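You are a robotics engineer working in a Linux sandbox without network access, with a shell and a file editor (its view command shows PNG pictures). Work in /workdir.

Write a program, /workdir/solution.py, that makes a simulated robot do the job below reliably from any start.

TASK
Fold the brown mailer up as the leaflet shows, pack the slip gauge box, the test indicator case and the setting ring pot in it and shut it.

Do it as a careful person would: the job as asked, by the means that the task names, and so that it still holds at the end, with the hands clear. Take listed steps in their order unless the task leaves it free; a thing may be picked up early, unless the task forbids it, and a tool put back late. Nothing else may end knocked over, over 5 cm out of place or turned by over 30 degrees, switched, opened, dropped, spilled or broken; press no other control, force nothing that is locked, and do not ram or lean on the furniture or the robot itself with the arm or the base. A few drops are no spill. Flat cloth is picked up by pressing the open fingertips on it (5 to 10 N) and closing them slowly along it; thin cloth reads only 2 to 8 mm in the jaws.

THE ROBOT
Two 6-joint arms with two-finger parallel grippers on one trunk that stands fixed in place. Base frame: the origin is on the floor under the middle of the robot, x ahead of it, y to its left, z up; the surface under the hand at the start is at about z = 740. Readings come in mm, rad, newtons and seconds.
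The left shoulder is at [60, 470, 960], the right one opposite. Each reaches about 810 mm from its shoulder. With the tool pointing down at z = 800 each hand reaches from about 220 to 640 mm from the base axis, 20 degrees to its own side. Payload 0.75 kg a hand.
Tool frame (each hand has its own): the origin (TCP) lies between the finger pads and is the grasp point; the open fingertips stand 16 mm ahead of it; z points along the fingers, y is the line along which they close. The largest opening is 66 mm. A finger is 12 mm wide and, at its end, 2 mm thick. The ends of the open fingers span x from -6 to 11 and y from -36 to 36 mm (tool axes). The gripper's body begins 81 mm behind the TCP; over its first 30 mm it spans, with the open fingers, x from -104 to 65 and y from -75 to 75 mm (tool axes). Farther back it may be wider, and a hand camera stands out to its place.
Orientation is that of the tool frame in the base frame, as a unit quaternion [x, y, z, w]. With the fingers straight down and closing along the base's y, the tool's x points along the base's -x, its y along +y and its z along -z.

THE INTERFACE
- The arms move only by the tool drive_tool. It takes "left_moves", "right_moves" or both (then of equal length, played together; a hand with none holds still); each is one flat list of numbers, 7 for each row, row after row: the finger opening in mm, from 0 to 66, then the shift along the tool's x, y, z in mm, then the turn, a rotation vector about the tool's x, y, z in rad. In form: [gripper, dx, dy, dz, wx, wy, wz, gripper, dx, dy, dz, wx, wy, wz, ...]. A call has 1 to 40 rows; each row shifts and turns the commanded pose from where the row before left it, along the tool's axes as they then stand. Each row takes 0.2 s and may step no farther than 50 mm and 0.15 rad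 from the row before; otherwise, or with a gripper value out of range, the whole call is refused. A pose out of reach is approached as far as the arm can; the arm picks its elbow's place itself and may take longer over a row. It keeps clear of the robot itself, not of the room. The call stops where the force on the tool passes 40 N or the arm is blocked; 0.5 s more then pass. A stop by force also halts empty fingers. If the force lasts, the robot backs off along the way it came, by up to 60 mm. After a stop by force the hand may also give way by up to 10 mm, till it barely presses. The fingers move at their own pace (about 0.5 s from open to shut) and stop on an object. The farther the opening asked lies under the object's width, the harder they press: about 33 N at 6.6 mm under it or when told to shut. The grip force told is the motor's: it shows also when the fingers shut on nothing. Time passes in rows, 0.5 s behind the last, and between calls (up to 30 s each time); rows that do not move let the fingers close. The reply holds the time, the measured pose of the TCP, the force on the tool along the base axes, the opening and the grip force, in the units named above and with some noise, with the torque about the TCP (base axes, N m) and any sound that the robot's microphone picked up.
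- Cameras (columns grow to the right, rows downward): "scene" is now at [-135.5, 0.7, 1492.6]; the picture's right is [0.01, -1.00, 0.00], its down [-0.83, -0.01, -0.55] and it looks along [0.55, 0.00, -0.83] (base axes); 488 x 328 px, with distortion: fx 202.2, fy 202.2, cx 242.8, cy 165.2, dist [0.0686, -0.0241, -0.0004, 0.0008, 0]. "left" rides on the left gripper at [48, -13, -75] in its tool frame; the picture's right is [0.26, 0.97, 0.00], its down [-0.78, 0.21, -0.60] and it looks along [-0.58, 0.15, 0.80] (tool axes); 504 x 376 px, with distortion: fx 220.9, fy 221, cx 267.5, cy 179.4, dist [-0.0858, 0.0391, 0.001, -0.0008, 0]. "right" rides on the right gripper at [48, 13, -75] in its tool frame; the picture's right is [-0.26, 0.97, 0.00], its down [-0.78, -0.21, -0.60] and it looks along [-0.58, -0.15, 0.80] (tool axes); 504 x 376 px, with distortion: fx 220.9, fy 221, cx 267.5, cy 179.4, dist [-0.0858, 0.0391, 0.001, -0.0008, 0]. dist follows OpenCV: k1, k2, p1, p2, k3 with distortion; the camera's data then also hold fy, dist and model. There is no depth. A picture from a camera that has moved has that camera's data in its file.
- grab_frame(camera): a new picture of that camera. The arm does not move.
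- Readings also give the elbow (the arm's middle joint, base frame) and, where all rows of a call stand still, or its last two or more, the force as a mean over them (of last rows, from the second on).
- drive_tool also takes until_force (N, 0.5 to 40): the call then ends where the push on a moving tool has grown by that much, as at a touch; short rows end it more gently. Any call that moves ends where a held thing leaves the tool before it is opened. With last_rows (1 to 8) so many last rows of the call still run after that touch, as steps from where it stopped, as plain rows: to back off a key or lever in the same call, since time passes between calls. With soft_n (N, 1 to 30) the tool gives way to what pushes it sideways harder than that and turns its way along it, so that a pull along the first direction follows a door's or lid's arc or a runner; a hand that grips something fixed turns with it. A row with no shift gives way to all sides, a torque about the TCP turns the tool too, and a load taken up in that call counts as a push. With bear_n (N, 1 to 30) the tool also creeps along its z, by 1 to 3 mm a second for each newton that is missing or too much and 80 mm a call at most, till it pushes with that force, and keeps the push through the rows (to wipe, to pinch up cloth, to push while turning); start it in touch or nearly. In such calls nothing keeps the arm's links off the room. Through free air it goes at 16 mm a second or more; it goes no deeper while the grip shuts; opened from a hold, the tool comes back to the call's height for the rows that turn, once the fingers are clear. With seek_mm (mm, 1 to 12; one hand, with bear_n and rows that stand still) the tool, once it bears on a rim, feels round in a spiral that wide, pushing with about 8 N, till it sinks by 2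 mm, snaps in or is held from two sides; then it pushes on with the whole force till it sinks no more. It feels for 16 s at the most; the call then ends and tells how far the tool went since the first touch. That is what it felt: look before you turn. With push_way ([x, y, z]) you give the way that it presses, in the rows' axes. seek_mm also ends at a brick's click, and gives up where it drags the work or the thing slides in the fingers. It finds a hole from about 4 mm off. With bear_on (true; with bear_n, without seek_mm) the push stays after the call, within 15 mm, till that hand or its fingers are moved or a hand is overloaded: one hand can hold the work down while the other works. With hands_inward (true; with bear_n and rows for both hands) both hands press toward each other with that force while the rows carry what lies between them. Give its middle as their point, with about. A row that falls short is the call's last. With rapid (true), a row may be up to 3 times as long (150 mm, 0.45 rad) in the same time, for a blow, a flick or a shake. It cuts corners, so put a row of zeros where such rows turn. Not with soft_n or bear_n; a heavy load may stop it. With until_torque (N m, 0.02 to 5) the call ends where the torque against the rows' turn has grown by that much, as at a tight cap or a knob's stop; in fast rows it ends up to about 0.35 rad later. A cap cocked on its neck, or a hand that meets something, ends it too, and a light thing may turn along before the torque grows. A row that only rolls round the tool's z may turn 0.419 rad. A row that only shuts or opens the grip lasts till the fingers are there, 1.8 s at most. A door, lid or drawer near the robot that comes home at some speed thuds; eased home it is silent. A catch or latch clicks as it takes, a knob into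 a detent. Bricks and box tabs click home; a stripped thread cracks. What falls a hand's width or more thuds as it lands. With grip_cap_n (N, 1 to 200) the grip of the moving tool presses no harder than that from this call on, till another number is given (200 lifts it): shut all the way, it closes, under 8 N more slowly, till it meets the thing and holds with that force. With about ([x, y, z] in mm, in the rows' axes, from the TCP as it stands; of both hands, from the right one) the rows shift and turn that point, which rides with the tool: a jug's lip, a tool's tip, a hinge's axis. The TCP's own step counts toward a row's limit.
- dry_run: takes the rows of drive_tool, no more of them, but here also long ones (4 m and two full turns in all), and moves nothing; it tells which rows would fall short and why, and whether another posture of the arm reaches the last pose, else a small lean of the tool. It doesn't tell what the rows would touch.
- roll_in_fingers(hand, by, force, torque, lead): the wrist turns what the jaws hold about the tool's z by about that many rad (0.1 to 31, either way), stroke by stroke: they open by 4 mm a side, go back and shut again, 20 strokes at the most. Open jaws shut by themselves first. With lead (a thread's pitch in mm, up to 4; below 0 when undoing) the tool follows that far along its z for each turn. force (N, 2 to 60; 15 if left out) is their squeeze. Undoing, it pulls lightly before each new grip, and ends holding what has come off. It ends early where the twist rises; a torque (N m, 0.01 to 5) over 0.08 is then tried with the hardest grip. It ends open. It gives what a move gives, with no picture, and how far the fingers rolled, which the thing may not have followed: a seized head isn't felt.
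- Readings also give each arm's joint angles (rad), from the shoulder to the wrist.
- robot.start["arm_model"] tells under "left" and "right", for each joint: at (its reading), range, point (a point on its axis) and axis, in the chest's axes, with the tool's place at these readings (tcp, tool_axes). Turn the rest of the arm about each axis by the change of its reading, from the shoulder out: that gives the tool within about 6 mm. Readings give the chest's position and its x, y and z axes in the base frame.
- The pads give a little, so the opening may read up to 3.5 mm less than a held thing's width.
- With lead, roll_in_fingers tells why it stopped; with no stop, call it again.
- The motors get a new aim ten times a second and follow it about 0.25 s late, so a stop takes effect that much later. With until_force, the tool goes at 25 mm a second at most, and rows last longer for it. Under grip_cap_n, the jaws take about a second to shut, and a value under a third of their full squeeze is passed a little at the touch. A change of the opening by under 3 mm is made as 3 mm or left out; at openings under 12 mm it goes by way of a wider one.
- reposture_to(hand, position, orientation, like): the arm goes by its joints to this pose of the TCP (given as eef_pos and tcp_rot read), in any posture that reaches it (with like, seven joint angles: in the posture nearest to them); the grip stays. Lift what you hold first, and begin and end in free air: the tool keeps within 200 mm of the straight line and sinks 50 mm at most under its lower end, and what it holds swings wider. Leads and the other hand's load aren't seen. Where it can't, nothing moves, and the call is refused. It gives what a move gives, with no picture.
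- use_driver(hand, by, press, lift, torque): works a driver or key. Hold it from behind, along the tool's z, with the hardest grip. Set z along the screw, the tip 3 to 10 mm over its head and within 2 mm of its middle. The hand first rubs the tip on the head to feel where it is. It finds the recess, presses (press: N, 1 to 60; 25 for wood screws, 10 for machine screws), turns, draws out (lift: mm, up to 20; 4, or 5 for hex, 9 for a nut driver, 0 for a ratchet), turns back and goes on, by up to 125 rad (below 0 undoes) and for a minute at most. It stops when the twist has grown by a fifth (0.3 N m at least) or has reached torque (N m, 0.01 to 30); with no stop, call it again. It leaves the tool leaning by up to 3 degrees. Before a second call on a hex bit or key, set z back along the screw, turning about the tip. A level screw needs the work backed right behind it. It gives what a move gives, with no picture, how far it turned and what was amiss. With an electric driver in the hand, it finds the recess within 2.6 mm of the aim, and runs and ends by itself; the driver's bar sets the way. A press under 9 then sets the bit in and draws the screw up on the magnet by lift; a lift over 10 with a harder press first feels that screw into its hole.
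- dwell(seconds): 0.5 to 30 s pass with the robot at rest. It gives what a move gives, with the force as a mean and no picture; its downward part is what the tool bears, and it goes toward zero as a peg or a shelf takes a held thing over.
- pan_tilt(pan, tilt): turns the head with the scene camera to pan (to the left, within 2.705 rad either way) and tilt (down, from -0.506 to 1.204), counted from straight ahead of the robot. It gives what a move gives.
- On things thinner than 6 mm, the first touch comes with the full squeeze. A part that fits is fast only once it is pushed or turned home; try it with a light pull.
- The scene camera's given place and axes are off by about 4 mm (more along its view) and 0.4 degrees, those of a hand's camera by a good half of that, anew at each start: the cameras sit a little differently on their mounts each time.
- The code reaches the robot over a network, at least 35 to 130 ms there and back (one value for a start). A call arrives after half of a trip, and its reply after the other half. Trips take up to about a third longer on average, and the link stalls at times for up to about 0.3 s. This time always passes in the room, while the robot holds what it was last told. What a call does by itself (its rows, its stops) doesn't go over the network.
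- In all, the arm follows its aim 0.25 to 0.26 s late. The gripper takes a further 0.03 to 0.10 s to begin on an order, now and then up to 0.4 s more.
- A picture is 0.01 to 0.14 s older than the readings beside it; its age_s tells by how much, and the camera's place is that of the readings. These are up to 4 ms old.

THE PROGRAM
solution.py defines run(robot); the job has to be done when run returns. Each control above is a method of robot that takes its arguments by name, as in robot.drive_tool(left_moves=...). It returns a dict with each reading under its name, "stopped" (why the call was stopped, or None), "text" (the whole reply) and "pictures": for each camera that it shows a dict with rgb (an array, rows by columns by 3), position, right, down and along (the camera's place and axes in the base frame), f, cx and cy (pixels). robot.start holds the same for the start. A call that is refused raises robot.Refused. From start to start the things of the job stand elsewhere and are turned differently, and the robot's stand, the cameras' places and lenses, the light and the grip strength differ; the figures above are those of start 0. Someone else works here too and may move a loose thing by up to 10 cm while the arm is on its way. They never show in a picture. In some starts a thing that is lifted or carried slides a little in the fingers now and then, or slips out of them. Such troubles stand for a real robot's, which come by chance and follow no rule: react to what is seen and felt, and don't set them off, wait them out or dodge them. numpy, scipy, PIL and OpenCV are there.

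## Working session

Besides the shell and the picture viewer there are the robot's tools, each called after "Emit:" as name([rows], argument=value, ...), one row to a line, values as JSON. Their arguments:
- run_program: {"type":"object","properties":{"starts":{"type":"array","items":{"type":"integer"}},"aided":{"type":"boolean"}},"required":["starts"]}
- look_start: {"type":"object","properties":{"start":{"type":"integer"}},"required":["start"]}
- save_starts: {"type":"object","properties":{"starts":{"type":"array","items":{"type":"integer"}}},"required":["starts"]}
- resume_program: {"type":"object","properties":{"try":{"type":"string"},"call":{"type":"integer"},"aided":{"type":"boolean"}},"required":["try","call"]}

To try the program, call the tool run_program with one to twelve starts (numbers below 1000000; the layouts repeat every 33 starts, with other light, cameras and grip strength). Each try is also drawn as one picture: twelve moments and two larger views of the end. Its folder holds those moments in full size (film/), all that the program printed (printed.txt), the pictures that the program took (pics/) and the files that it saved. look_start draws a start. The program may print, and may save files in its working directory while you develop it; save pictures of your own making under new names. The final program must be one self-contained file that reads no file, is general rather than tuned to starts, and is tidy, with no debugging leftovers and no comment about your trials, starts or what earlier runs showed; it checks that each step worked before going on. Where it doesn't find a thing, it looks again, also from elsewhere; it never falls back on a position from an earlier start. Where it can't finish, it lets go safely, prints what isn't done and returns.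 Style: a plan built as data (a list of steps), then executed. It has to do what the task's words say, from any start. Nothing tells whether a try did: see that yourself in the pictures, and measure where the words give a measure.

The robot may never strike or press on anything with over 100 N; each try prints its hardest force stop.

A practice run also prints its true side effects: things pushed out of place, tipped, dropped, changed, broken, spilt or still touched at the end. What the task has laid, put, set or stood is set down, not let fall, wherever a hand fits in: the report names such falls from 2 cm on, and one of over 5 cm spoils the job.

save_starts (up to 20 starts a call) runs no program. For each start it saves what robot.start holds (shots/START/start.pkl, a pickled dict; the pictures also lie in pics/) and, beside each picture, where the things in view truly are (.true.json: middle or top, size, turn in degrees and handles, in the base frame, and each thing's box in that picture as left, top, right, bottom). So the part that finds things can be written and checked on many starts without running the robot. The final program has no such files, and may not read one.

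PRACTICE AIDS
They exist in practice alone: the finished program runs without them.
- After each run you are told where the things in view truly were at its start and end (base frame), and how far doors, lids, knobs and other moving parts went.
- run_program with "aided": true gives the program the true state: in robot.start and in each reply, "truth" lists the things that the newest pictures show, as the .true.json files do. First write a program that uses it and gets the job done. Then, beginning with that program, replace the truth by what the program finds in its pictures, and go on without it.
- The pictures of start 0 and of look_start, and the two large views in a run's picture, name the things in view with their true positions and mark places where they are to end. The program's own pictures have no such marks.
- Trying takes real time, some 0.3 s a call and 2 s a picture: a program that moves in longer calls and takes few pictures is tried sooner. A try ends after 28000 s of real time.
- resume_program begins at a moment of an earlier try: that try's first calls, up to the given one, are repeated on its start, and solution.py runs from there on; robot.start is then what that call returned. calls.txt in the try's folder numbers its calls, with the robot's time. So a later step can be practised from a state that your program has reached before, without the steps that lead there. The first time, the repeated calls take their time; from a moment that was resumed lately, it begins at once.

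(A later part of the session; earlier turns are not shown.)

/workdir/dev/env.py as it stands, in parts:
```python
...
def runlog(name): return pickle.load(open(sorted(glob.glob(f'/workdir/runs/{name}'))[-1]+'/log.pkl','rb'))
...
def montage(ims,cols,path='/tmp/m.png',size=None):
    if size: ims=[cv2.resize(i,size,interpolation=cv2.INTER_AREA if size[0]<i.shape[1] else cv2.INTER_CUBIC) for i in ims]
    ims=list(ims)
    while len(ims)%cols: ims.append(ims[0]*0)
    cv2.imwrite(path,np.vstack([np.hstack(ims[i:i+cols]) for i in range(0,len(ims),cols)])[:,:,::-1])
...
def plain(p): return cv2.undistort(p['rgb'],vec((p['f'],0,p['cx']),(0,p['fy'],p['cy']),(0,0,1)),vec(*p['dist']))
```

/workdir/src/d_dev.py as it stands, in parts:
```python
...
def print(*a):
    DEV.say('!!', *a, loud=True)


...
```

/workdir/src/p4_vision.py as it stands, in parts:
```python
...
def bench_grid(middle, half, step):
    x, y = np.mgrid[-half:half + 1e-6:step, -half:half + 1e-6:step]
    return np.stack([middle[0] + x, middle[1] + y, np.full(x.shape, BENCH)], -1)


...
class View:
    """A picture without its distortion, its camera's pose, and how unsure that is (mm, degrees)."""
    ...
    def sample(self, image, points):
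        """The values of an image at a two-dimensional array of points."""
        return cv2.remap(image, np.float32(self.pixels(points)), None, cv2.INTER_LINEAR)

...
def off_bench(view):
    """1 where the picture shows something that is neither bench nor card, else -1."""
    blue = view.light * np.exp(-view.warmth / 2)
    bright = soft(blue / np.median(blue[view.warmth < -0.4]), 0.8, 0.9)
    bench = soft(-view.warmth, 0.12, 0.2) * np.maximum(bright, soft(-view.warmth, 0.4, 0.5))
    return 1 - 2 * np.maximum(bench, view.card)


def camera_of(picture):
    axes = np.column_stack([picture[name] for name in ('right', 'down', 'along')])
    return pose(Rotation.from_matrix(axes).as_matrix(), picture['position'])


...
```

```bash
cd /workdir; cat src/p6*.py; cat dev/fk.py dev/env.py
```

```text
# ------------------------------------------------------------------------- making room on the bench

def near(place, other, distance, turn):
    return norm((place - other)[:2]) < distance and abs(wrap(place[2] - other[2])) < turn


def slide_path(clearance, points, start, goal):
    """Places along which a flat thing can be slid to a goal with the most room round it."""
    goal = vec(*goal[:2], start[2] + wrap(goal[2] - start[2]))

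    def cost(path):
        places = np.vstack([np.linspace(a, b, 7)[1:] for a, b in zip(path, path[1:])])
        room = on_map(clearance, vec(*(apply(on_bench(*place), points) for place in places))).min(1)
        return (np.maximum(30 - room, 0) ** 2).sum() + norm(np.diff(path, axis=0)).sum()
    middles = (vec(x, y, yaw) for yaw in (start[2], goal[2])
               for x in np.linspace(min(start[0], goal[0]) - 40, max(start[0], goal[0]), 6)
               for y in np.linspace(start[1], goal[1], 5))
    return min(([start, middle, goal] for middle in middles), key=cost)


def tray_parking(job):
    """The place at the bench's front left where the tray is least in the way."""
    yaw, rim = 90 * round(job.tray[2] / 90), block(TRAY)

    def cost(place):
        points = apply(on_bench(*place), rim)
        return (10 * max(0, 30 - on_map(job.clutter, points).min())
                + 10 * max(0, -25 - on_map(job.support, points).min())
                + max(0, 290 - points[:, 1].min()) + 0.1 * place[1] + 0.3 * abs(place[0] - 390))
    return min((vec(x, y, yaw) for x in range(290, 440, 5) for y in range(240, 460, 5)), key=cost)


def find_tray(job, view, distance):
    place, clearness = seek_block(view, off_bench(view), TRAY, 0, job.tray, distance,
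                                  job.tray[2] + np.arange(-40, 41, 5))
    DEV.say('tray', place, '%.2f' % clearness, DEV.truth.get('outgoing tray', {}).get('centre'), loud=True)  #dev
    if clearness < 0.4:
        raise Setback('the tray is not in sight')
    job.tray = place


def slide_tray(job, goal):
    """Drags the tray by its rim."""
    arm = job.left
    mailer = distance_map(footprint(outlines(folded(job.angles, job.rig.frame))))
    path = slide_path(np.minimum(job.clutter, mailer + 20), block(TRAY), job.tray, goal)

    def grip(place, height, edge, facing):
        T = tool(vec(0, edge * (TRAY[1] / 2 - 1.5), height), -UP, facing * X)
        return job.local(on_bench(*place) @ T)

    def ease(choice):
        poses = [job.rig.frame @ grip(place, height, *choice) for place in path for height in (5, 60)]
        joints = [arm.solve(T) for T in poses]
        if min(map(arm.margin, joints)) < 0.05 or np.abs(np.diff(joints, axis=0)).max() > 2.5:
            return -np.inf
        return min(job.rig.room(arm.balls(q, 30)[8:], vec((0, 0, 0, 0))) for q in joints)
    choice = max(itertools.product((-1, 1), repeat=2), key=ease)
    arm.travel(grip(job.tray, 50, *choice), 28)
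    job.view(arm)  #dev
    arm.move(grip(job.tray, 18, *choice))
    arm.learn()
    arm.move(grip(job.tray, 5.5, *choice), step=8)
    width = arm.set_grip(0)
    DEV.st('rim', arm)  #dev
    if not 0.5 < width < 8:
        raise Setback("the tray's rim is not between the fingers")
    arm.move(*(grip(place, 5.5, *choice) for a, b in zip(path, path[1:]) for place in np.linspace(a, b, 4)[1:]),
             step=15, turn=0.06)
    job.tray = path[-1]
    DEV.st('slid', arm)  #dev
    arm.set_grip(20)
    arm.move(grip(job.tray, 80, *choice))


def look_at_tray(job):
    job.left.travel(job.local(aim((330, 600, 1020), 15, 85)), 66)
    find_tray(job, job.view(), 200)


def park_tray(job):
    look_at_tray(job)
    job.tray_away = tray_parking(job)
    slide_tray(job, job.tray_away)
    look_at_tray(job)


def flat_site(job):
    depth = job.depth(-300)
    return vec(ramp(depth, (620, 720), (390, 415)), -45, ramp(depth, (620, 720), (-165, -150)))


def drag_poses(job, arm, point, places):
    """The poses of a fingertip that stays on one point of the blank, or None if it cannot."""
    spots = [apply(on_bench(*place), point) for place in places]
    for dip, swing in ((62, -30), (62, -10), (75, -20), (50, -30), (42, -25)):
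        way = spots[len(spots) // 2] - arm.shoulder
        poses = [aim(spot, np.degrees(np.arctan2(way[1], way[0])) + swing * arm.side, dip) for spot in spots]
        joints = [arm.solve(T) for T in (shifted(poses[0], 50 * UP), *poses, shifted(poses[-1], 50 * UP))]
        if min(map(arm.margin, joints)) > 0.15 and np.abs(np.diff(joints, axis=0)).max() < 0.7:
            if job.rig.room(vec(*(arm.balls(q, 0)[8:] for q in joints)), vec((0, 0, 0, 0))).min() > 8:
                return [job.local(T) for T in poses]
    return None


def drag_blank(job):
    """Slides and turns the flat blank a stretch toward its site, under two fingertips."""
    rim = RIM_POINTS[::4]
    tray = distance_map(footprint([apply(on_bench(*job.tray), block(TRAY)[:16])]))
    start, middle, goal = slide_path(np.minimum(job.clutter, tray), rim, job.place, flat_site(job))
    stretch = np.vstack([np.linspace(start, middle, 5)[:-1], np.linspace(middle, goal, 7)])
    points = [vec(x, y, CARD) for x, y in ((0, 240), (0, -80), (0, 160), (0, 0))]
    points += [vec(s * x, y, CARD) for s in SIDES for x, y in ((185, 0), (130, 0), (115, -80), (115, 80), (100, 175))]
    for count in range(len(stretch), 1, -1):
        places = stretch[:count]
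        left, right = ([poses for point in points if (poses := drag_poses(job, arm, point, places))]
                       for arm in job.arms)

        def gap(pair):
            return min((job.rig.frame @ a - job.rig.frame @ b)[1, 3] for a, b in zip(*pair))
        pair = max(itertools.product(left, right), key=gap, default=None)
        if pair and gap(pair) > 170:
            paths = dict(zip(job.arms, pair))
            break
    else:
        places = np.linspace(start, vec(*goal[:2], start[2]), 7)[:4]
        paths = next(({arm: poses} for arm in job.arms if (poses := drag_poses(job, arm, points[3] + 50 * Y, places))), None)
        if paths is None:
            raise Setback('the blank is out of reach')
    for arm, poses in paths.items():
        arm.travel(shifted(poses[0], 50 * UP), 0)
    job.glance(job.right)
    force = 8
    job.rig.move({arm: [shifted(poses[0], 8 * UP)] for arm, poses in paths.items()})
    job.rig.move({arm: [poses[0], Way(poses[0], -force * UP)] for arm, poses in paths.items()}, step=4)
    job.rig.move({arm: [Way(b, force * (0.45 * unit((b - a)[:3, 3] + 1e-3 * UP) - UP))
                        for a, b in zip(poses, poses[1:])] + [Way(poses[-1], -force * UP)]
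                  for arm, poses in paths.items()}, step=12)
    DEV.st('dragged', job.right)  #dev
    job.rig.move({arm: [poses[-1], shifted(poses[-1], 50 * UP)] for arm, poses in paths.items()})
    job.place = places[-1]


# ------------------------------------------------------------------------------ folding up the box

SETTING_TIME = 8


def press(arm, T, force):
    """Sets the fingertips down at a pose and bears on them."""
    arm.move(shifted(T, 8 * UP))
    arm.move(T, Way(T, -force * UP), step=4)


def lift_off(arm, height=60):
    arm.move(arm.goal, shifted(arm.goal, height * UP))


def pinch(arm, what):
    if not 0.7 < arm.set_grip(0) < 4.5:
        raise Setback(f'{what} is not between the fingers')


def lift_front_edge(arm):
    """Lifts the blank's front edge by the friction of one fingertip, till the back crease gives."""
    hinge, radius, grip, top = vec(24, 56.5, 0), 166, 30, 72

    def edge(angle, r, lift=0):
        T = aim(ZERO, 90, ramp(angle, (8, top), (85, 64)), -90)
        return with_finger(T, -Y, grip, hinge + r * heading(270, -angle) + lift * UP)

    def force(angle):
        return (-ramp(angle, (25, 60), (10, 6)) * heading(270, -angle)
                + ramp(angle, (0, 15, 25), (0, 2.3, 1.8)) * heading(270, -angle - 90))
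    arm.move(edge(0, radius + 9, 20), edge(0, radius + 5, 5), grip=grip, step=25)
    arm.learn()
    arm.move(edge(0, radius + 4), Way(edge(0, radius + 4), -3 * UP), Way(edge(0, radius), force(0) - 4 * UP),
             step=3)
    DEV.st('edge', arm, finger(edge(0, 0), -Y, grip))  #dev
    hinge = hinge + (arm.at - edge(0, radius))[:3, 3]
    arm.move(*(Way(edge(a, radius - a / top), force(a)) for a in np.r_[0, 2, np.linspace(6.5, top, 11)]), step=40)
    DEV.st('top', arm, finger(edge(0, 0), -Y, grip))  #dev
    arm.move(*(Way(edge(a, radius + 0.3 * max(0, 32 - a)), force(a) * soft(a, 32, 52))
               for a in np.linspace(top - 6, 22, 8)), edge(22, radius + 25))


def open_up(job):
    """Breaks the back and front creases, so that fingers can get behind those walls."""
    arm, holder = job.left, job.right
    hold = aim((10, 85, CARD), 240, 48)

    def seesaw(back, front):
        frames = folded({'back': back, 'front': front})
        return {name: inverse(frames['back']) @ frame for name, frame in frames.items()}

    def front_grip(back, slope, r=23):
        return seesaw(back, slope - back)['front'] @ aim((45 - (r - 23) * 0.47, -56.5 - r, 1.5), 65, 0, -90)

    def raised():
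        views = [job.view(), job.view(arm)]
        DEV.before(job, views, ['back'], 'seesaw')  #dev
        scores = {a: cover(views, {n: job.rig.frame @ T for n, T in seesaw(a, job.angles['front']).items()})
                  for a in range(0, 60, 2)}
        DEV.say('seesaw', max(scores, key=scores.get), DEV.angles().get('back'), loud=True)  #dev
        return DEV.angles()['back']  #dev
        return max(scores, key=scores.get)
    holder.travel(shifted(hold, 70 * UP), 0)
    arm.travel(aim((24, -150, 110), 90, 85, -90), 30)
    job.glance(arm)
    press(holder, hold, 20)
    DEV.st('hold', holder)  #dev
    if job.angles['back'] < 14:
        lift_front_edge(arm)
    back = raised()
    if back < 12:
        raise Setback('the front edge has slipped off the finger')
    slope = max(back + max(8, job.angles['front']), 32)
    arm.move(front_grip(back, slope, 75), front_grip(back, slope), grip=36)
    pinch(arm, 'the front wall')
    DEV.st('pinch', arm)  #dev
    lift_off(holder, 50)
    holder.move(aim((120, 130, 150), 240, 48))
    arm.move(*(front_grip(back * share, max(slope, s)) for share, s in ((0.7, 40), (0.3, 50), (0, 60), (0, 75), (0, 90))))
    DEV.st('bent', arm)  #dev
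    arm.move(front_grip(0, 70), front_grip(0, 50))
    arm.set_grip(25)
    arm.move(front_grip(0, 50, 100))
    job.angles.update(back=back, front=48)


def raise_back(job):
    """Folds the back wall far over the base, so that it springs back to upright."""
    arm, holder = job.right, job.left
    start, top = job.angles['back'], 157
    hold = aim((-165, -15, CARD), 75, 45, -45)

    def push(angle, r=None, gap=0, moment=None):
        r = r or ramp(angle, (30, 80, 115, 135), (195, 100, 50, 45))
        moment = ramp(angle, (134, 142, 152, 160), (170, 400, 600, 620)) if moment is None else moment
        frame = folded({'back': angle})['back']
        return Way(aim(apply(frame, (-65, 56.5 + r, -gap)), 235, ramp(angle, (85, 150), (20, 60))),
                   frame[:3, 2] * moment / r * soft(angle, start, start + 40))
    holder.travel(shifted(hold, 47 * UP), 0)
    if start < 40:
        under = max(40, 182 * np.tan(np.radians(start)) - 22)
        arm.travel(aim((-40, 290, under), 235, 20), 0)
        approach = aim((-65, 238, under + 4), 235, 20)
    else:
        arm.travel(push(start, gap=40).pose, 0)
        approach = push(start, gap=10).pose
    job.glance(holder)
    press(holder, hold, 22)
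    DEV.st('hold', holder)  #dev
    arm.move(approach)
    DEV.st('under', arm)  #dev
    arm.move(*(push(a) for a in range(30, 131, 10) if a > start))
    DEV.st('130', arm)  #dev
    arm.move(*(push(a) for a in (137, 142, 147, 152, top)))
    DEV.st('top', arm)  #dev
    job.rig.wait(SETTING_TIME)
    DEV.st('held', arm)  #dev
    arm.move(*(push(a, 45, 0, 170 * (a - 90) / 60) for a in range(150, 89, -15)), push(78, 45, 15, 0),
             aim((10, 170, 90), 235, 35))
    lift_off(holder, 50)
    job.angles['back'] = 88


def front_grip(arm, angle, r, x=-52, lean=12):
    """The pose in which a hand pinches the front wall, on its own side."""
    s = arm.side
    point = vec(s * (x - (r - 12) * np.tan(np.radians(lean))), -56.5 - r, CARD / 2)
    return folded({'front': angle})['front'] @ tool(point, vec(s * sin(lean), cos(lean), 0), s * X)


def take_front(job, arm):
    """Pinches the front wall and stands it upright; gives the pose that holds it so."""
    angle = job.angles['front']
    steeper = float(np.clip(angle + 12, 48, max(angle, 89)))
    r = ramp(steeper, (48, 75), (22, 14))
    T = front_grip(arm, steeper, r)
    arm.travel(tool(apply(front_grip(arm, angle, 68), TIP), T[:3, 2], T[:3, 0]), 30)
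    job.glance(arm)
    arm.move(T)
    pinch(arm, 'the front wall')
    arm.move(*(front_grip(arm, a, r) for a in np.linspace(steeper, 89, 4)[1:]))
    DEV.st('front', arm)  #dev
    job.angles['front'] = 89
    return arm.goal


def leave_front(job, arm):
    """Lets the front wall spring back as far as it will, and draws the hand off."""
    arm.move(arm.goal)
    if not job.notes & {'left wall', 'right wall'}:
        arm.move(*(hinged(PANELS['front'].point, X, turn) @ arm.goal for turn in (10, 20)))
        job.angles['front'] = 58
    arm.set_grip(26)
    arm.move(shifted(arm.goal, -55 * arm.goal[:3, 2]))


def wall_site(job):
    return vec(ramp(job.depth(-300), (600, 640), (385, 405)), -85, -90)


def packing_site(job):
    return vec(390, -15, -90)


def carry(job, site):
    """Slides the box to a site by its front wall."""
    arm = job.left if apply(job.rig.frame, -56 * Y)[1] > -170 else job.right
    start, goal = job.rig.frame, on_bench(*site(job))
    hold = take_front(job, arm)
    arm.move(*(job.local(between(start, goal, share)) @ shifted(hold, UP) for share in np.linspace(0, 1, 10)))
    job.rig.frame = goal
    arm.move(hold)
    DEV.st('carried', arm)  #dev
    leave_front(job, arm)


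def fold_ears(job, s):
    """Sweeps one side's ears far in, while the other hand holds the front wall upright."""
    arm = job.arms[s > 0]
    hold = take_front(job, arm.other)
    arm.other.move(Way(hold, -12 * UP), step=6)
    for wall, end, azimuth in (('front', -1, 180), ('back', 1, 165)):
        if job.angles[f'{SIDES[s]} {wall} ear'] > 82:
            continue

        def at(x, y, z):
            return aim(vec(x, end * y, z), azimuth, 42, 90, side=s)

        def push(angle, moment, gap=0):
            frame = job.frames(**{f'right {wall} ear': angle})[f'right {wall} ear']
            T = aim(apply(frame, (138, end * 74.5, -2 - gap)), azimuth, 42, 90, side=s)
            return Way(T, vec(s, 1, 1) * frame[:3, 2] * moment / 43)
        arm.travel(at(150, 105, 45), 0)
        arm.move(at(128, 100, 19), at(128, 85, 19))
        arm.move(*(push(a, 70 * soft(a, 0, 15)) for a in (*range(0, 136, 15), 145)))
        DEV.st('ear', arm)  #dev
        job.rig.wait(SETTING_TIME)
        arm.move(*(push(a, a - 80) for a in (130, 110, 95, 80)), push(70, 0, 30))
        DEV.st('rest', arm)  #dev
        job.angles[f'{SIDES[s]} {wall} ear'] = 90
    leave_front(job, arm.other)


def roll_wall(job, s):
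    """Rolls a side wall over the ears and squeezes it till its tabs click into the base."""
    arm, side = job.arms[s > 0], SIDES[s]

    def hand(x, z, lean, tilt, grip, force=(0, 0), outer=False):
        T = twist(np.radians(lean * s) * Y) @ aim(ZERO, 90, 90 - tilt)
        return Way(with_finger(T, (s if outer else -s) * X, grip, vec(s * x, 0, z)),
                   vec(s * force[0], 0, force[1]), grip)

    def push(stand, roll, r, lean, tilt, grip, moments=(0, 0)):
        """The inner finger on the inner wall; the moments are about the foot and the top of the wall."""
        frames = folded({'right outer': stand, 'right top': roll / 2, 'right inner': roll / 2})
        x, _, z = apply(frames['right inner'], (158.2 + r, 0, 0))
        top = apply(frames['right top'], (154.7, 0, CARD / 2))
        if roll >= 60:
            force = np.linalg.solve([[-z, x - 98.3], [top[2] - z, x - top[0]]], moments)
        else:
            force = frames['right inner'][::2, 2] * moments[1] / (r + 4)
        return hand(x, z, lean, tilt, grip, force)

    def squeeze(lean, width, z=9):
        return hand(96.3 + 45 * np.tan(np.radians(max(0, -lean))), z, lean, 25, width, outer=True)
    arm.travel(push(14, 0, 90, 45, 0, 0).pose, 0)
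    hold = take_front(job, arm.other)
    arm.other.move(hinged(-208 * s * X, -s * Y, 5) @ hold)
    DEV.st('tilt', arm.other)  #dev
    job.view(arm)  #dev
    arm.move(push(4, 0, 65, 45, 0, 0), push(4, 0, 36, 45, 0, 0))
    arm.other.move(hold, Way(hold, -12 * UP), step=6)
    DEV.st('under', arm)  #dev
    arm.move(*(push(a, 30 * soft(a, 10, 40), 36, ramp(a, (10, 90), (45, 15)), 0, 40 * soft(a, 40, 90),
                    (100, 120 * soft(a, 10, 40))) for a in range(15, 86, 10)))
    DEV.st('stood', arm)  #dev
    arm.move(*(push(90, a, ramp(a, (90, 135), (36, 30)), ramp(a, (30, 135), (15, 0)), 25 * soft(a, 30, 85),
                    ramp(a, (30, 90), (40, 56)), (100, 90)) for a in (40, 50, 60, 75, 90, 105, 120, 135)), step=10)
    DEV.st('rolled', arm)  #dev
    job.view(arm.other)  #dev
    arm.move(squeeze(0, 44, 22), squeeze(0, 36, 12), squeeze(0, 32), settle=2)
    DEV.st('low', arm)  #dev
    clicks = job.rig.clicks
    arm.move(squeeze(0, 26).pose, grip=0, settle=5)
    for lean in (-6, 6, -6, 0):
        DEV.st('rock', arm)  #dev
        arm.move(squeeze(lean, arm.width).pose, settle=2)
    DEV.st('rock', arm)  #dev
    if job.rig.clicks > clicks and arm.width < 12:
        job.notes.add(f'{side} wall')
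    job.angles.update({f'{side} {part}': 90 for part in ('outer', 'top', 'inner')})
    arm.move(hand(80, 16, 0, 25, 30), settle=3)
    arm.move(shifted(arm.goal, vec(0, -25, 74)))
    leave_front(job, arm.other)
"""offline dry run of solution.py from saved starts: fk.py START... ; vision is faked after the survey"""
import sys,pickle,json,glob,numpy as np,os
ns={}; exec(compile(open('/workdir/solution.py').read(),'/workdir/solution.py','exec'),ns); globals().update({k:v for k,v in ns.items() if k[0]!='_' and k!='print'})
class Fake:
    class Refused(Exception): pass
    def __init__(s,n):
        s.start=pickle.load(open(f'/workdir/shots/{n}/start.pkl','rb')); s.true={t['name']:t for c in ('left','right','scene') for t in json.load(open(f'/workdir/shots/{n}/pics/000_{c}.true.json'))['things']}
        s.pic=s.start['pictures']['scene']
        for f in glob.glob(f'/workdir/runs/*_start{n}/log.pkl')[::-1]:
            if f.split('/')[-2]>='069':
                L=pickle.load(open(f,'rb'))
                if L['pics'] and L['pics'][0]['cam']=='scene' and L['pics'][0]['n']<8: s.pic=L['pics'][0]; break
        s.rig=Rig(s); s.q={a.name:a.reading() for a in s.rig.arms}; s.T={a.name:a.forward(a.reading()) for a in s.rig.arms}; s.g={'left':66,'right':66}; s.t=0; s.worst={}; s.job=None
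    def rep(s):
        r=dict(s.start,stopped=None,text='heard: click',time_s=round(s.t,1))
        for a in s.rig.arms:
            h=a.name; q=a.solve(s.T[h],s.q[h])
            if q is None: raise RuntimeError('cmd unreachable')
            if np.abs(q-s.q[h]).max()>.5: DEV.say('JUMP',h,q,s.q[h],loud=True)
            s.q[h]=q; r[h+'_joint angles']=np.insert(q,2,0); r[h+'_eef_pos']=s.T[h][:3,3]; r[h+'_grip_width']=max(s.g[h],s.held)
        return r
    held=2.5
    def check(s):
        B=[a.balls(s.q[a.name],s.g[a.name]) for a in s.rig.arms]; A=np.vstack(B); c=A[:,:3]
        d=dict(stand=(np.hypot(np.maximum(c[:,0]-165,0),np.maximum(c[:,2]-850,0))-A[:,3]).min(),arms=(norm(B[0][:,None,:3]-B[1][:,:3])-B[0][:,None,3]-B[1][:,3]).min(),
               bench=min((b[8:,2]-b[8:,3]).min() for b in B)-BENCH,lim=100*min(a.margin(s.q[a.name]) for a in s.rig.arms))
        if s.job.leaflet is not None: d['leaf']=(s.job.leaflet_distance(c)-A[:,3]).min()
        for k,v in d.items():
            if v<min(s.worst.get((DEV.tag,k),99),4): s.worst[DEV.tag,k]=v
    def drive_tool(s,**k):
        R={h:np.reshape(k.get(h+'_moves',[]),(-1,7)) for h in ('left','right')}
        for i in range(max(map(len,R.values()))):
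            for h in R:
                if len(R[h]):
                    row=R[h][i]; assert np.linalg.norm(row[1:4])<=50 and np.linalg.norm(row[4:])<=0.15,(h,row)
                    s.T[h]=s.T[h]@twist(row[4:],row[1:4]); s.g[h]=row[0]
            s.rep(); s.check()
        s.t+=.5+max(len(v) for a,v in k.items() if 'moves' in a)/35
        return s.rep()
    def reposture_to(s,hand,position,orientation,like):
        s.T[hand]=pose(Rotation.from_quat(orientation).as_matrix(),position); s.q[hand]=np.delete(np.array(like),2); s.t+=3; return s.rep()
    def grab_frame(s,camera): s.t+=.3; return dict(text='',pictures={camera:s.pic if camera=='scene' else s.start['pictures'][camera]})
    def dwell(s,seconds): s.t+=seconds; return s.rep()
    def __getattr__(s,n): return lambda **k: s.rep()
def look(job,creases=()):
    for a in job.arms: job.withdraw(a)
    return [None]*3
def cal(job): job.rounds.append(job.place)
Job.look=look; Job.glance=lambda *a,**k:None; ns['find_tray']=lambda *a:None; ns['cover']=lambda *a:0
ns['PLAN'][:]=[p._replace(act=cal) if p.act==Job.calibrate else p for p in PLAN]
DEV.angles=lambda f=0:dict(back=24); DEV.before=lambda *a:None; DEV.save=lambda:None; DEV.trouble=lambda j:None
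_i=Job.__init__
def init(j,r): _i(j,r); r.job=j
Job.__init__=init
if os.path.exists('/workdir/dev/fk_extra.py'): exec(open('/workdir/dev/fk_extra.py').read())
v='-v' in sys.argv
for n in [int(a) for a in sys.argv[1:] if a!='-v'] or range(33):
    DEV.__init__(); F=Fake(n); run(F); j=F.job
    print(n,'t %.0f'%F.t,'leaf',j.leaflet,'tray',j.tray_home,j.tray_away,'drags',sum('== slide the blank' in l for _,l in DEV.lines),{k[0][-12:]+':'+k[1]:round(x) for k,x in F.worst.items()})
    for loud,l in DEV.lines:
        if v and loud or '!!' in l and 'is folded' not in l or 'JUMP' in l or 'Trace' in l: print('    ',l)
"""loads the src parts into the caller's namespace"""
import glob,pickle,json,sys,time,os
_src=''.join(open(f).read() for f in sorted(glob.glob('/workdir/src/p[0-9]_*.py')))+open('/workdir/src/d_dev.py').read()
open('/tmp/_all.py','w').write(_src); exec(compile(_src,'/tmp/_all.py','exec')); print=_print
class Still:
    class Refused(Exception): pass
    def __init__(s,start): s.start=start
def shot(n):
    st=pickle.load(open(f'/workdir/shots/{n}/start.pkl','rb')); tr={}
    for c in ('left','right','scene'):
        for t in json.load(open(f'/workdir/shots/{n}/pics/000_{c}.true.json'))['things']: tr[t['name'].replace('brown mailer ','')]=t
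    return st,tr
def runlog(name): return pickle.load(open(sorted(glob.glob(f'/workdir/runs/{name}'))[-1]+'/log.pkl','rb'))
def true_place(tr): t=tr['brown mailer']; return on_bench(*t['centre'][:2],t['yaw'])
def montage(ims,cols,path='/tmp/m.png',size=None):
    if size: ims=[cv2.resize(i,size,interpolation=cv2.INTER_AREA if size[0]<i.shape[1] else cv2.INTER_CUBIC) for i in ims]
    ims=list(ims)
    while len(ims)%cols: ims.append(ims[0]*0)
    cv2.imwrite(path,np.vstack([np.hstack(ims[i:i+cols]) for i in range(0,len(ims),cols)])[:,:,::-1])
def scene_pose(p): return pose(Rotation.from_matrix(np.c_[p['right'],p['down'],p['along']]).as_matrix(),p['position'])
def draw(view,frames,camera=None,sc=2,card=False,rgb=None):
    c0=view.camera; view.camera=c0 if camera is None else camera
    im=np.uint8(np.clip(np.dstack([view.card*120+128]*3) if card else rgb,0,255)); im=cv2.resize(im,None,fx=sc,fy=sc,interpolation=cv2.INTER_CUBIC)
    ch,P,ac,bk=view.rim(frames)
    for (u,v),b in zip((view.pixels(P)+.5)*sc-.5,bk): cv2.circle(im,(int(u*16),int(v*16)),20,(0,255,0) if b else (255,0,0),-1,cv2.LINE_AA,4)
    view.camera=c0; return im
def plain(p): return cv2.undistort(p['rgb'],vec((p['f'],0,p['cx']),(0,p['fy'],p['cy']),(0,0,1)),vec(*p['dist']))
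```

```bash
cd /workdir; cat dev/s6.py; echo ------; cat dev/e33.py; echo -----; cat dev/s7.py
```

```text
def pack(b):
    h='left'
    for name,x,ro,w,dep in (('slip gauge box',54,-12,42,12),('test indicator case',-52,12,46,12),('setting ring pot',2,0,42,11)):
        b.B=b.box(); t=b.truth[name]; y=3 if ro else -3
        def item():
            t=b.truth[name]; yaw=-90 if 'pot' in name else t['yaw']; return inv(b.B)@pose(Rz(D(yaw-90)),[*t['centre'][:2],744])
        G=lambda z: aim((0,0,21-dep+z),90,60,0); P=pose(None,(x,y,3))@hinge((w/2*np.sign(ro),0,0),(0,1,0),ro); Q=lambda z,dx=0: sh(P@G(0),(dx,0,z))
        go(b,h,item()@G(70),w+18); b.grab(h); I=item()
        M(b,h,I@G(20)); b.learn(h); M(b,h,I@G(0)); M(b,h,I@G(0),0,settle=4); b.st('grip',h); M(b,h,I@G(110)); b.trim[h]*=0
        go(b,h,sh(Q(80),[0,-20,0])); M(b,h,Q(25,np.sign(ro)*3)); b.learn(h); M(b,h,Q(-1),step=8); b.st('down',h); M(b,h,Q(0),w+5,settle=2); b.st('open',h)
        M(b,h,[Q(20,np.sign(ro)*4),sh(Q(110,np.sign(ro)*20),[0,-30,0])]); b.grab(h); b.trim[h]*=0; t=b.truth[name]; print(app(inv(b.box()),t['centre']),t['yaw'],t.get('tilt'))
def Fl(H,R,u,n,g,f=(0,0)):
    """H: hinge frame (x along the flat flap, z toward the fold); front fingertip at (u,n)"""
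    tip=A([3,np.sign(R[:,1]@H[:3,2])*g/2,16]); return pose(R,app(H,(u,0,n))-R@tip),H[:3,:3]@[f[0],0,f[1]],g
def flapframe(b,n,L=None,v=173,cam=1):
    F=frames(dict(bw=b.now('back wall',89),lid=b.now('lid',0) if L is None else L))['lid']
    if n=='tuck': return F@pose(Rz(D(90)),(5,219,1.5)),F[:3,:3]@tool((0,0,0),(-np.sin(D(30)),-np.cos(D(30)),0),(1,0,0))[:3,:3]
    return F@pose(Rz(D(90-90*n)),(87*n,v,1.5)),F[:3,:3]@tool((0,0,0),(-n*np.cos(D(15)),-np.sin(D(15)),0),(0,cam,0))[:3,:3]
def sweep(H,R,w,Mo,w0=0):
    I=np.interp; c,s=np.cos(D(w)),np.sin(D(w)); r=32; d=I(w,[0,45,90,150],[8,4,1.5,2]); nn=r*s-d*c
    return Fl(H,R,r*c+d*s,nn,I(w,[0,70,95],[10,nn+16,nn+4]),Mo/r*I(w,[w0,w0+20],[0,1])*A([-s,c]))
def tuck(b):
    h='right'; b.B=b.box(); H,R=flapframe(b,-1,v=170); go(b,h,aim((200,-40,200),170,65,0)); go(b,'left',Fl(H,R,75,18,36)[0],36); M(b,'left',Fl(H,R,-12,18,36)); T=Fl(H,R,-12,0,0)[0]; M(b,'left',T,0,settle=4); M(b,'left',(T,-6*UP)); b.st('hold','left')
    H2,R2=flapframe(b,'tuck'); go(b,h,Fl(H2,R2,62,18,36)[0],36); M(b,h,Fl(H2,R2,12,18,36)); P=Fl(H2,R2,12,0,0)[0]; M(b,h,P,0,settle=4); b.st('pinch',h)
    rot=lambda a: H2@pose(Ry(D(-a)))@inv(H2)
    for aa in ((10,20,35,50,65,80,92),(80,65,54)):
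        b.mv([(T,(0,2,-6)) for a in aa],[rot(a)@P for a in aa]); b.st(f'p{aa[-1]}',h)
        if aa[-1]>90: b.call('dwell',seconds=5)
    M(b,h,rot(54)@P,30,settle=2); M(b,h,[rot(54)@Fl(H2,R2,70,15,30)[0]]); b.st('off',h)
    M(b,'left',T); M(b,'left',Fl(H,R,-12,12,24),settle=2); M(b,'left',Fl(H,R,65,12,24)); b.grab('left'); b.grab('right')
def wings(b):
    b.B=b.box(); HR=[flapframe(b,n,v=168,cam=-1) for n in (-1,1)]; rot=lambda H,a: H@pose(Ry(D(-a)))@inv(H); Z=np.zeros(3); I=np.interp
    both=lambda f,**k: b.mv(*[f(*x) for x in HR],**k)
    L0=b.now('lid',0); hg=lambda L: hinge(spot(dict(bw=b.now('back wall',89)),'lid',(0,109.5,1.5)),(1,0,0),L-L0)
    for h,s,(H,R) in zip(SIDE,(-1,1),HR): go(b,h,aim((200,30,150),170,70,0,s=s),30); jgo(b,h,sh(Fl(H,R,100,15,30)[0],30*UP),-1)
    both(lambda H,R: Fl(H,R,60,15,30))
    both(lambda H,R: Fl(H,R,12,15,30)); P=lambda H,R: Fl(H,R,12,0,0)[0]; both(P,gl=0,gr=0,settle=4); b.st('pinch','left'); b.st('','right')
    for LL in ((0,8,16,24,32),(20,10)): both(lambda H,R: [(hg(L)@P(H,R),(0,-I(L,[10,16],[0,1]),-5)) for L in LL]); b.st(f'L{LL[-1]}','left')
    for aa in ((10,20,35),(50,65,80,88),(75,60,48)): both(lambda H,R: [hg(10)@rot(H,a)@P(H,R) for a in aa]); b.st(f'p{aa[-1]}','left')
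    HR=[(hg(10)@H,hg(10)[:3,:3]@R) for H,R in HR]; L0=10
    both(lambda H,R: rot(H,48)@P(H,R),gl=24,gr=24,settle=2); both(lambda H,R: [(rot(H,48)@Fl(H,R,58,12,24)[0],Z,24),(rot(H,20)@Fl(H,R,62,12,24)[0],Z,24),Fl(H,R,46,10,24)]); b.st('off','left')
    HR=[(sh(H,12*hg(10)[:3,:3]@UP),rotv(H[:3,2]*D(-7*s))@R) for s,(H,R) in zip((-1,1),HR)]; print([R[:,2] for H,R in HR])
    for ww in ((45,60,75,90),(100,112)): both(lambda H,R: [sweep(H,R,w,100,60) for w in ww]); b.st(f'w{ww[-1]}','left')
    for LL in ((15,25),(35,46)): both(lambda H,R: [(hg(L)@sweep(H,R,112,0)[0],A([0,-1,-2])+3*H[:3,0]*-1) for L in LL]); b.st(f'L{LL[-1]}','left')
    out=lambda H,R: [(hg(46)@Fl(H,R,u,n,g)[0],Z,g) for u,n,g in ((0,30,38),(20,28,38),(50,28,38))]
    w=b.now('back wall',89); t0=b.now('tuck flap',98)
    def Aa(L,off=0,f=None):
        F=frames(dict(bw=w,lid=L))['lid']; return aim(app(F,(20,109.5+85,-off)),190,45,0),F[:3,2]*(1.5 if f is None else f)
    def Bb(L,t,off=0,f=0,r=34):
        F=frames(dict(bw=w,lid=L,tuck=t))['tuck']; return aim(app(F,(-25,219+r,-off)),55,38,0),F[:3,2]*f
    M(b,'right',out(*HR[1])); b.grab('right'); b.st('Rout','right'); go(b,'right',Aa(46,25)[0],0); M(b,'right',Aa(46)); b.st('A','right')
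    M(b,'left',out(*HR[0])); b.grab('left'); b.st('Lout','left'); go(b,'left',Bb(55,t0,30)[0],0); M(b,'right',[Aa(50),Aa(55)]); b.st('L55','right')
    for tt in ((t0,65,80),(90,100),(108,114)): b.mv([Bb(55,t,0,I(t,[t0,90],[0,4.5])) for t in tt],[Aa(55,0,I(t,[85,112],[0.5,3])) for t in tt],step=12); b.st(f't{tt[-1]}','left')
    for L,t,r in ((62,114,32),(68,112,26),(72,108,22)): b.mv(Bb(L,t,0,150/r*(t-65)/49,r),Aa(L,0,3.5)); b.st(f'L{L}','right')
    M(b,'left',[Bb(72,100,0,0,22),sh(Bb(72,100,0,0,22)[0],[-20,-40,40])]); b.st('away','left')
    for L,f in ((80,3),(86,5),(90,8),(90,14)): M(b,'right',Aa(L,0,f),settle=2); b.st(f'L{L}','right')
    M(b,'right',[Aa(90,0,0),Aa(90,80,0)]); b.grab('right'); b.grab('left'); b.call('dwell',seconds=10); b.st('end','right')
------
def main(b):
    b.sync('left'); b.sync('right'); b.grab('right'); b.grab('left'); b.B = b.box()
    y=app(inv(b.B)@b.T('right'),TIP)[1]; Aa=lambda L,off=0,f=3: onlid(90,L,y,off,f,190,45,20)
    M(b,'left',sh(now(b,'left'),[-60,-30,30])); M(b,'right',[Aa(52),Aa(62),Aa(72)],step=10); b.call('dwell',seconds=3); b.st('push','right'); M(b,'right',[Aa(55,0,1),Aa(42,0,0),Aa(40,30,0)]); b.grab('right'); b.st('rel','right')
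    for h,s in zip(SIDE,(-1,1)): M(b,h,sh(now(b,h),[s*90,0,50])); jgo(b,h,aim((200,30,180),170,70,0,s=s))
    b.grab('left'); tuck_in(b)
-----
def touch(p,az,el,roll,d,g=0):
    """pose whose fingertip corner that leads along d lies at p"""
    R=aim((0,0,0),az,el,roll)[:3,:3]; c=max((A([x,y*(g/2+2),16.]) for x in (-2,8) for y in (-1,1)),key=lambda c:(R@c)@d)
    return pose(R,A(p,float)-R@c)
def onlid(w,L,y,off=0,f=0,az=180,el=52,x=0):
    F=frames(dict(bw=w,lid=L))['lid']; p=app(F,(x,109.5,0)); p=p+F[:3,1]*(y-p[1])/F[1,1]
    return touch(p+off*UP,az,el,0,F[:3,2]),-f*UP
def tuck_in(b):
    b.B=b.box(); w=b.now('back wall',90); L0=b.now('lid',40); t0=b.now('tuck flap',50); I=np.interp
    def K(L,t,rt=32,gap=0,Mt=0,Ml=0,off=0,el=None):
        F=frames(dict(bw=w,lid=L,tuck=t)); p=app(F['tuck'],(0,219+rt,-off)); n=F['lid'][:3,2]; el=I(t,[50,110],[88,68])-max(0,L-50)*.8 if el is None else el
        y=dirv(90,el-90); g=min(66,(app(F['lid'],(0,219,-gap))-p)@n/(y@n)); R=tool((0,0,0),dirv(90,el)+[.3,0,0],(-1,0,0))[:3,:3]; R=frame(R[:,2],y*np.sign(R[1,1]))
        fn=Mt/rt; fl=max(0,(Ml-fn*(rt+109.5*np.cos(D(t))))/75)*(gap<2)
        return pose(R,p+y*g/2-R@[3,0,15]),fn*(F['tuck'][:3,2]+F['tuck'][:3,1]*I(t,[60,100],[-.4,0]))+n*fl,g
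    S=lambda y,z: pose(aim((0,0,0),180,66,90)[:3,:3]@Ry(D(12)*np.sign(-aim((0,0,0),180,66,90)[1,0])),(28,y,z))@pose(None,-lower(180,66,90,60))
    go(b,'right',S(80,100),60); M(b,'right',[S(72,20),S(66,8)],step=20); b.learn('right'); M(b,'right',[S(62,6),S(62,0),(S(62,0),-10*UP)],step=4); b.st('stop','right')
    W=K(L0,t0,gap=10,off=25); go(b,'left',sh(W[0],20*UP),W[2]); M(b,'left',K(L0,t0,gap=10,off=10)); b.grab('left'); b.learn('left'); b.B=b.box()
    def seg(P):
        W=[K(L,t,r,gap,I(t,[t0,92],[0,175]),I(L,[L0,70],[20,220])) for L,t,r,gap in P]; M(b,'left',W,step=10); b.st('%d/%d'%P[-1][:2],'left'); print(W[-1][1:],inv(b.B)@b.T('left')[:,2]); b.learn('left',.5)
    seg([(L0,t0,32,10),(L0+4,62,32,10),(48,75,32,10)]); seg([(49,90,32,8)]); seg([(50,104,32,3)]); seg([(51,116,32,0)]); seg([(52,116,32,0)])
    if b.now('tuck flap')<100: return
    for P in ((58,116,32,0),(64,116,30,0),(69,114,27,0),(73,110,22,0)): seg([P])
    b.trim['left']*=0
    def Aa(L,g,off=0,f=0,el=70):
        F=frames(dict(bw=w,lid=L))['lid']; T=tool((0,0,0),dirv(90,el)+[.3,0,0],(-1,0,0)); R=frame(T[:3,2],dirv(90,el-90)*np.sign(T[1,1])); tip=A([3,g/2*np.sign(R[1,1]),16])
        return pose(R,app(F,(0,219-30,-off))-R@tip),F[:3,2]*f,g
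    M(b,'left',[Aa(74,44,0,2.5,55),Aa(76,56,0,3,75)]); b.st('away','left')
    for L,f in ((82,4),(87,5),(90,8),(90,12)): M(b,'left',Aa(L,56,0,f,80),settle=2); b.st(f'L{L}','left')
    b.call('dwell',seconds=8); b.mv([Aa(90,56,0,0,80),Aa(90,56,80,0,80)],[S(62,0),S(80,100)]); b.grab('right'); b.grab('left'); b.st('off','left'); b.call('dwell',seconds=20); b.grab('left'); b.st('end','left')
```

```bash
cd /workdir; cat > /tmp/a.py <<'E'
exec(open('/workdir/dev/env.py').read())
ims=[]
for n in (14,26,28,9,3,31):
    L=runlog(f'069_start{n}'); p=L['pics'][0]; v=View(p,camera_of(p),(2,.2))
    G=bench_grid((550,0),600,3)
    top=np.dstack([v.sample(np.float32(plain(p)[...,i]),G) for i in range(3)])
    o=v.sample(np.float32(off_bench(v)),G)
    ims+= [np.uint8(top[::-1,::-1]), np.uint8(np.dstack([o*120+128]*3)[::-1,::-1])]
    print(n,[ (k,t['centre'],t.get('yaw'),t.get('size')) for k,t in p['truth'].items() if 'leaf' in k])
montage(ims,4)
E
python3 /tmp/a.py
```

```text
14 []
26 []
28 []
9 []
3 []
31 []
```

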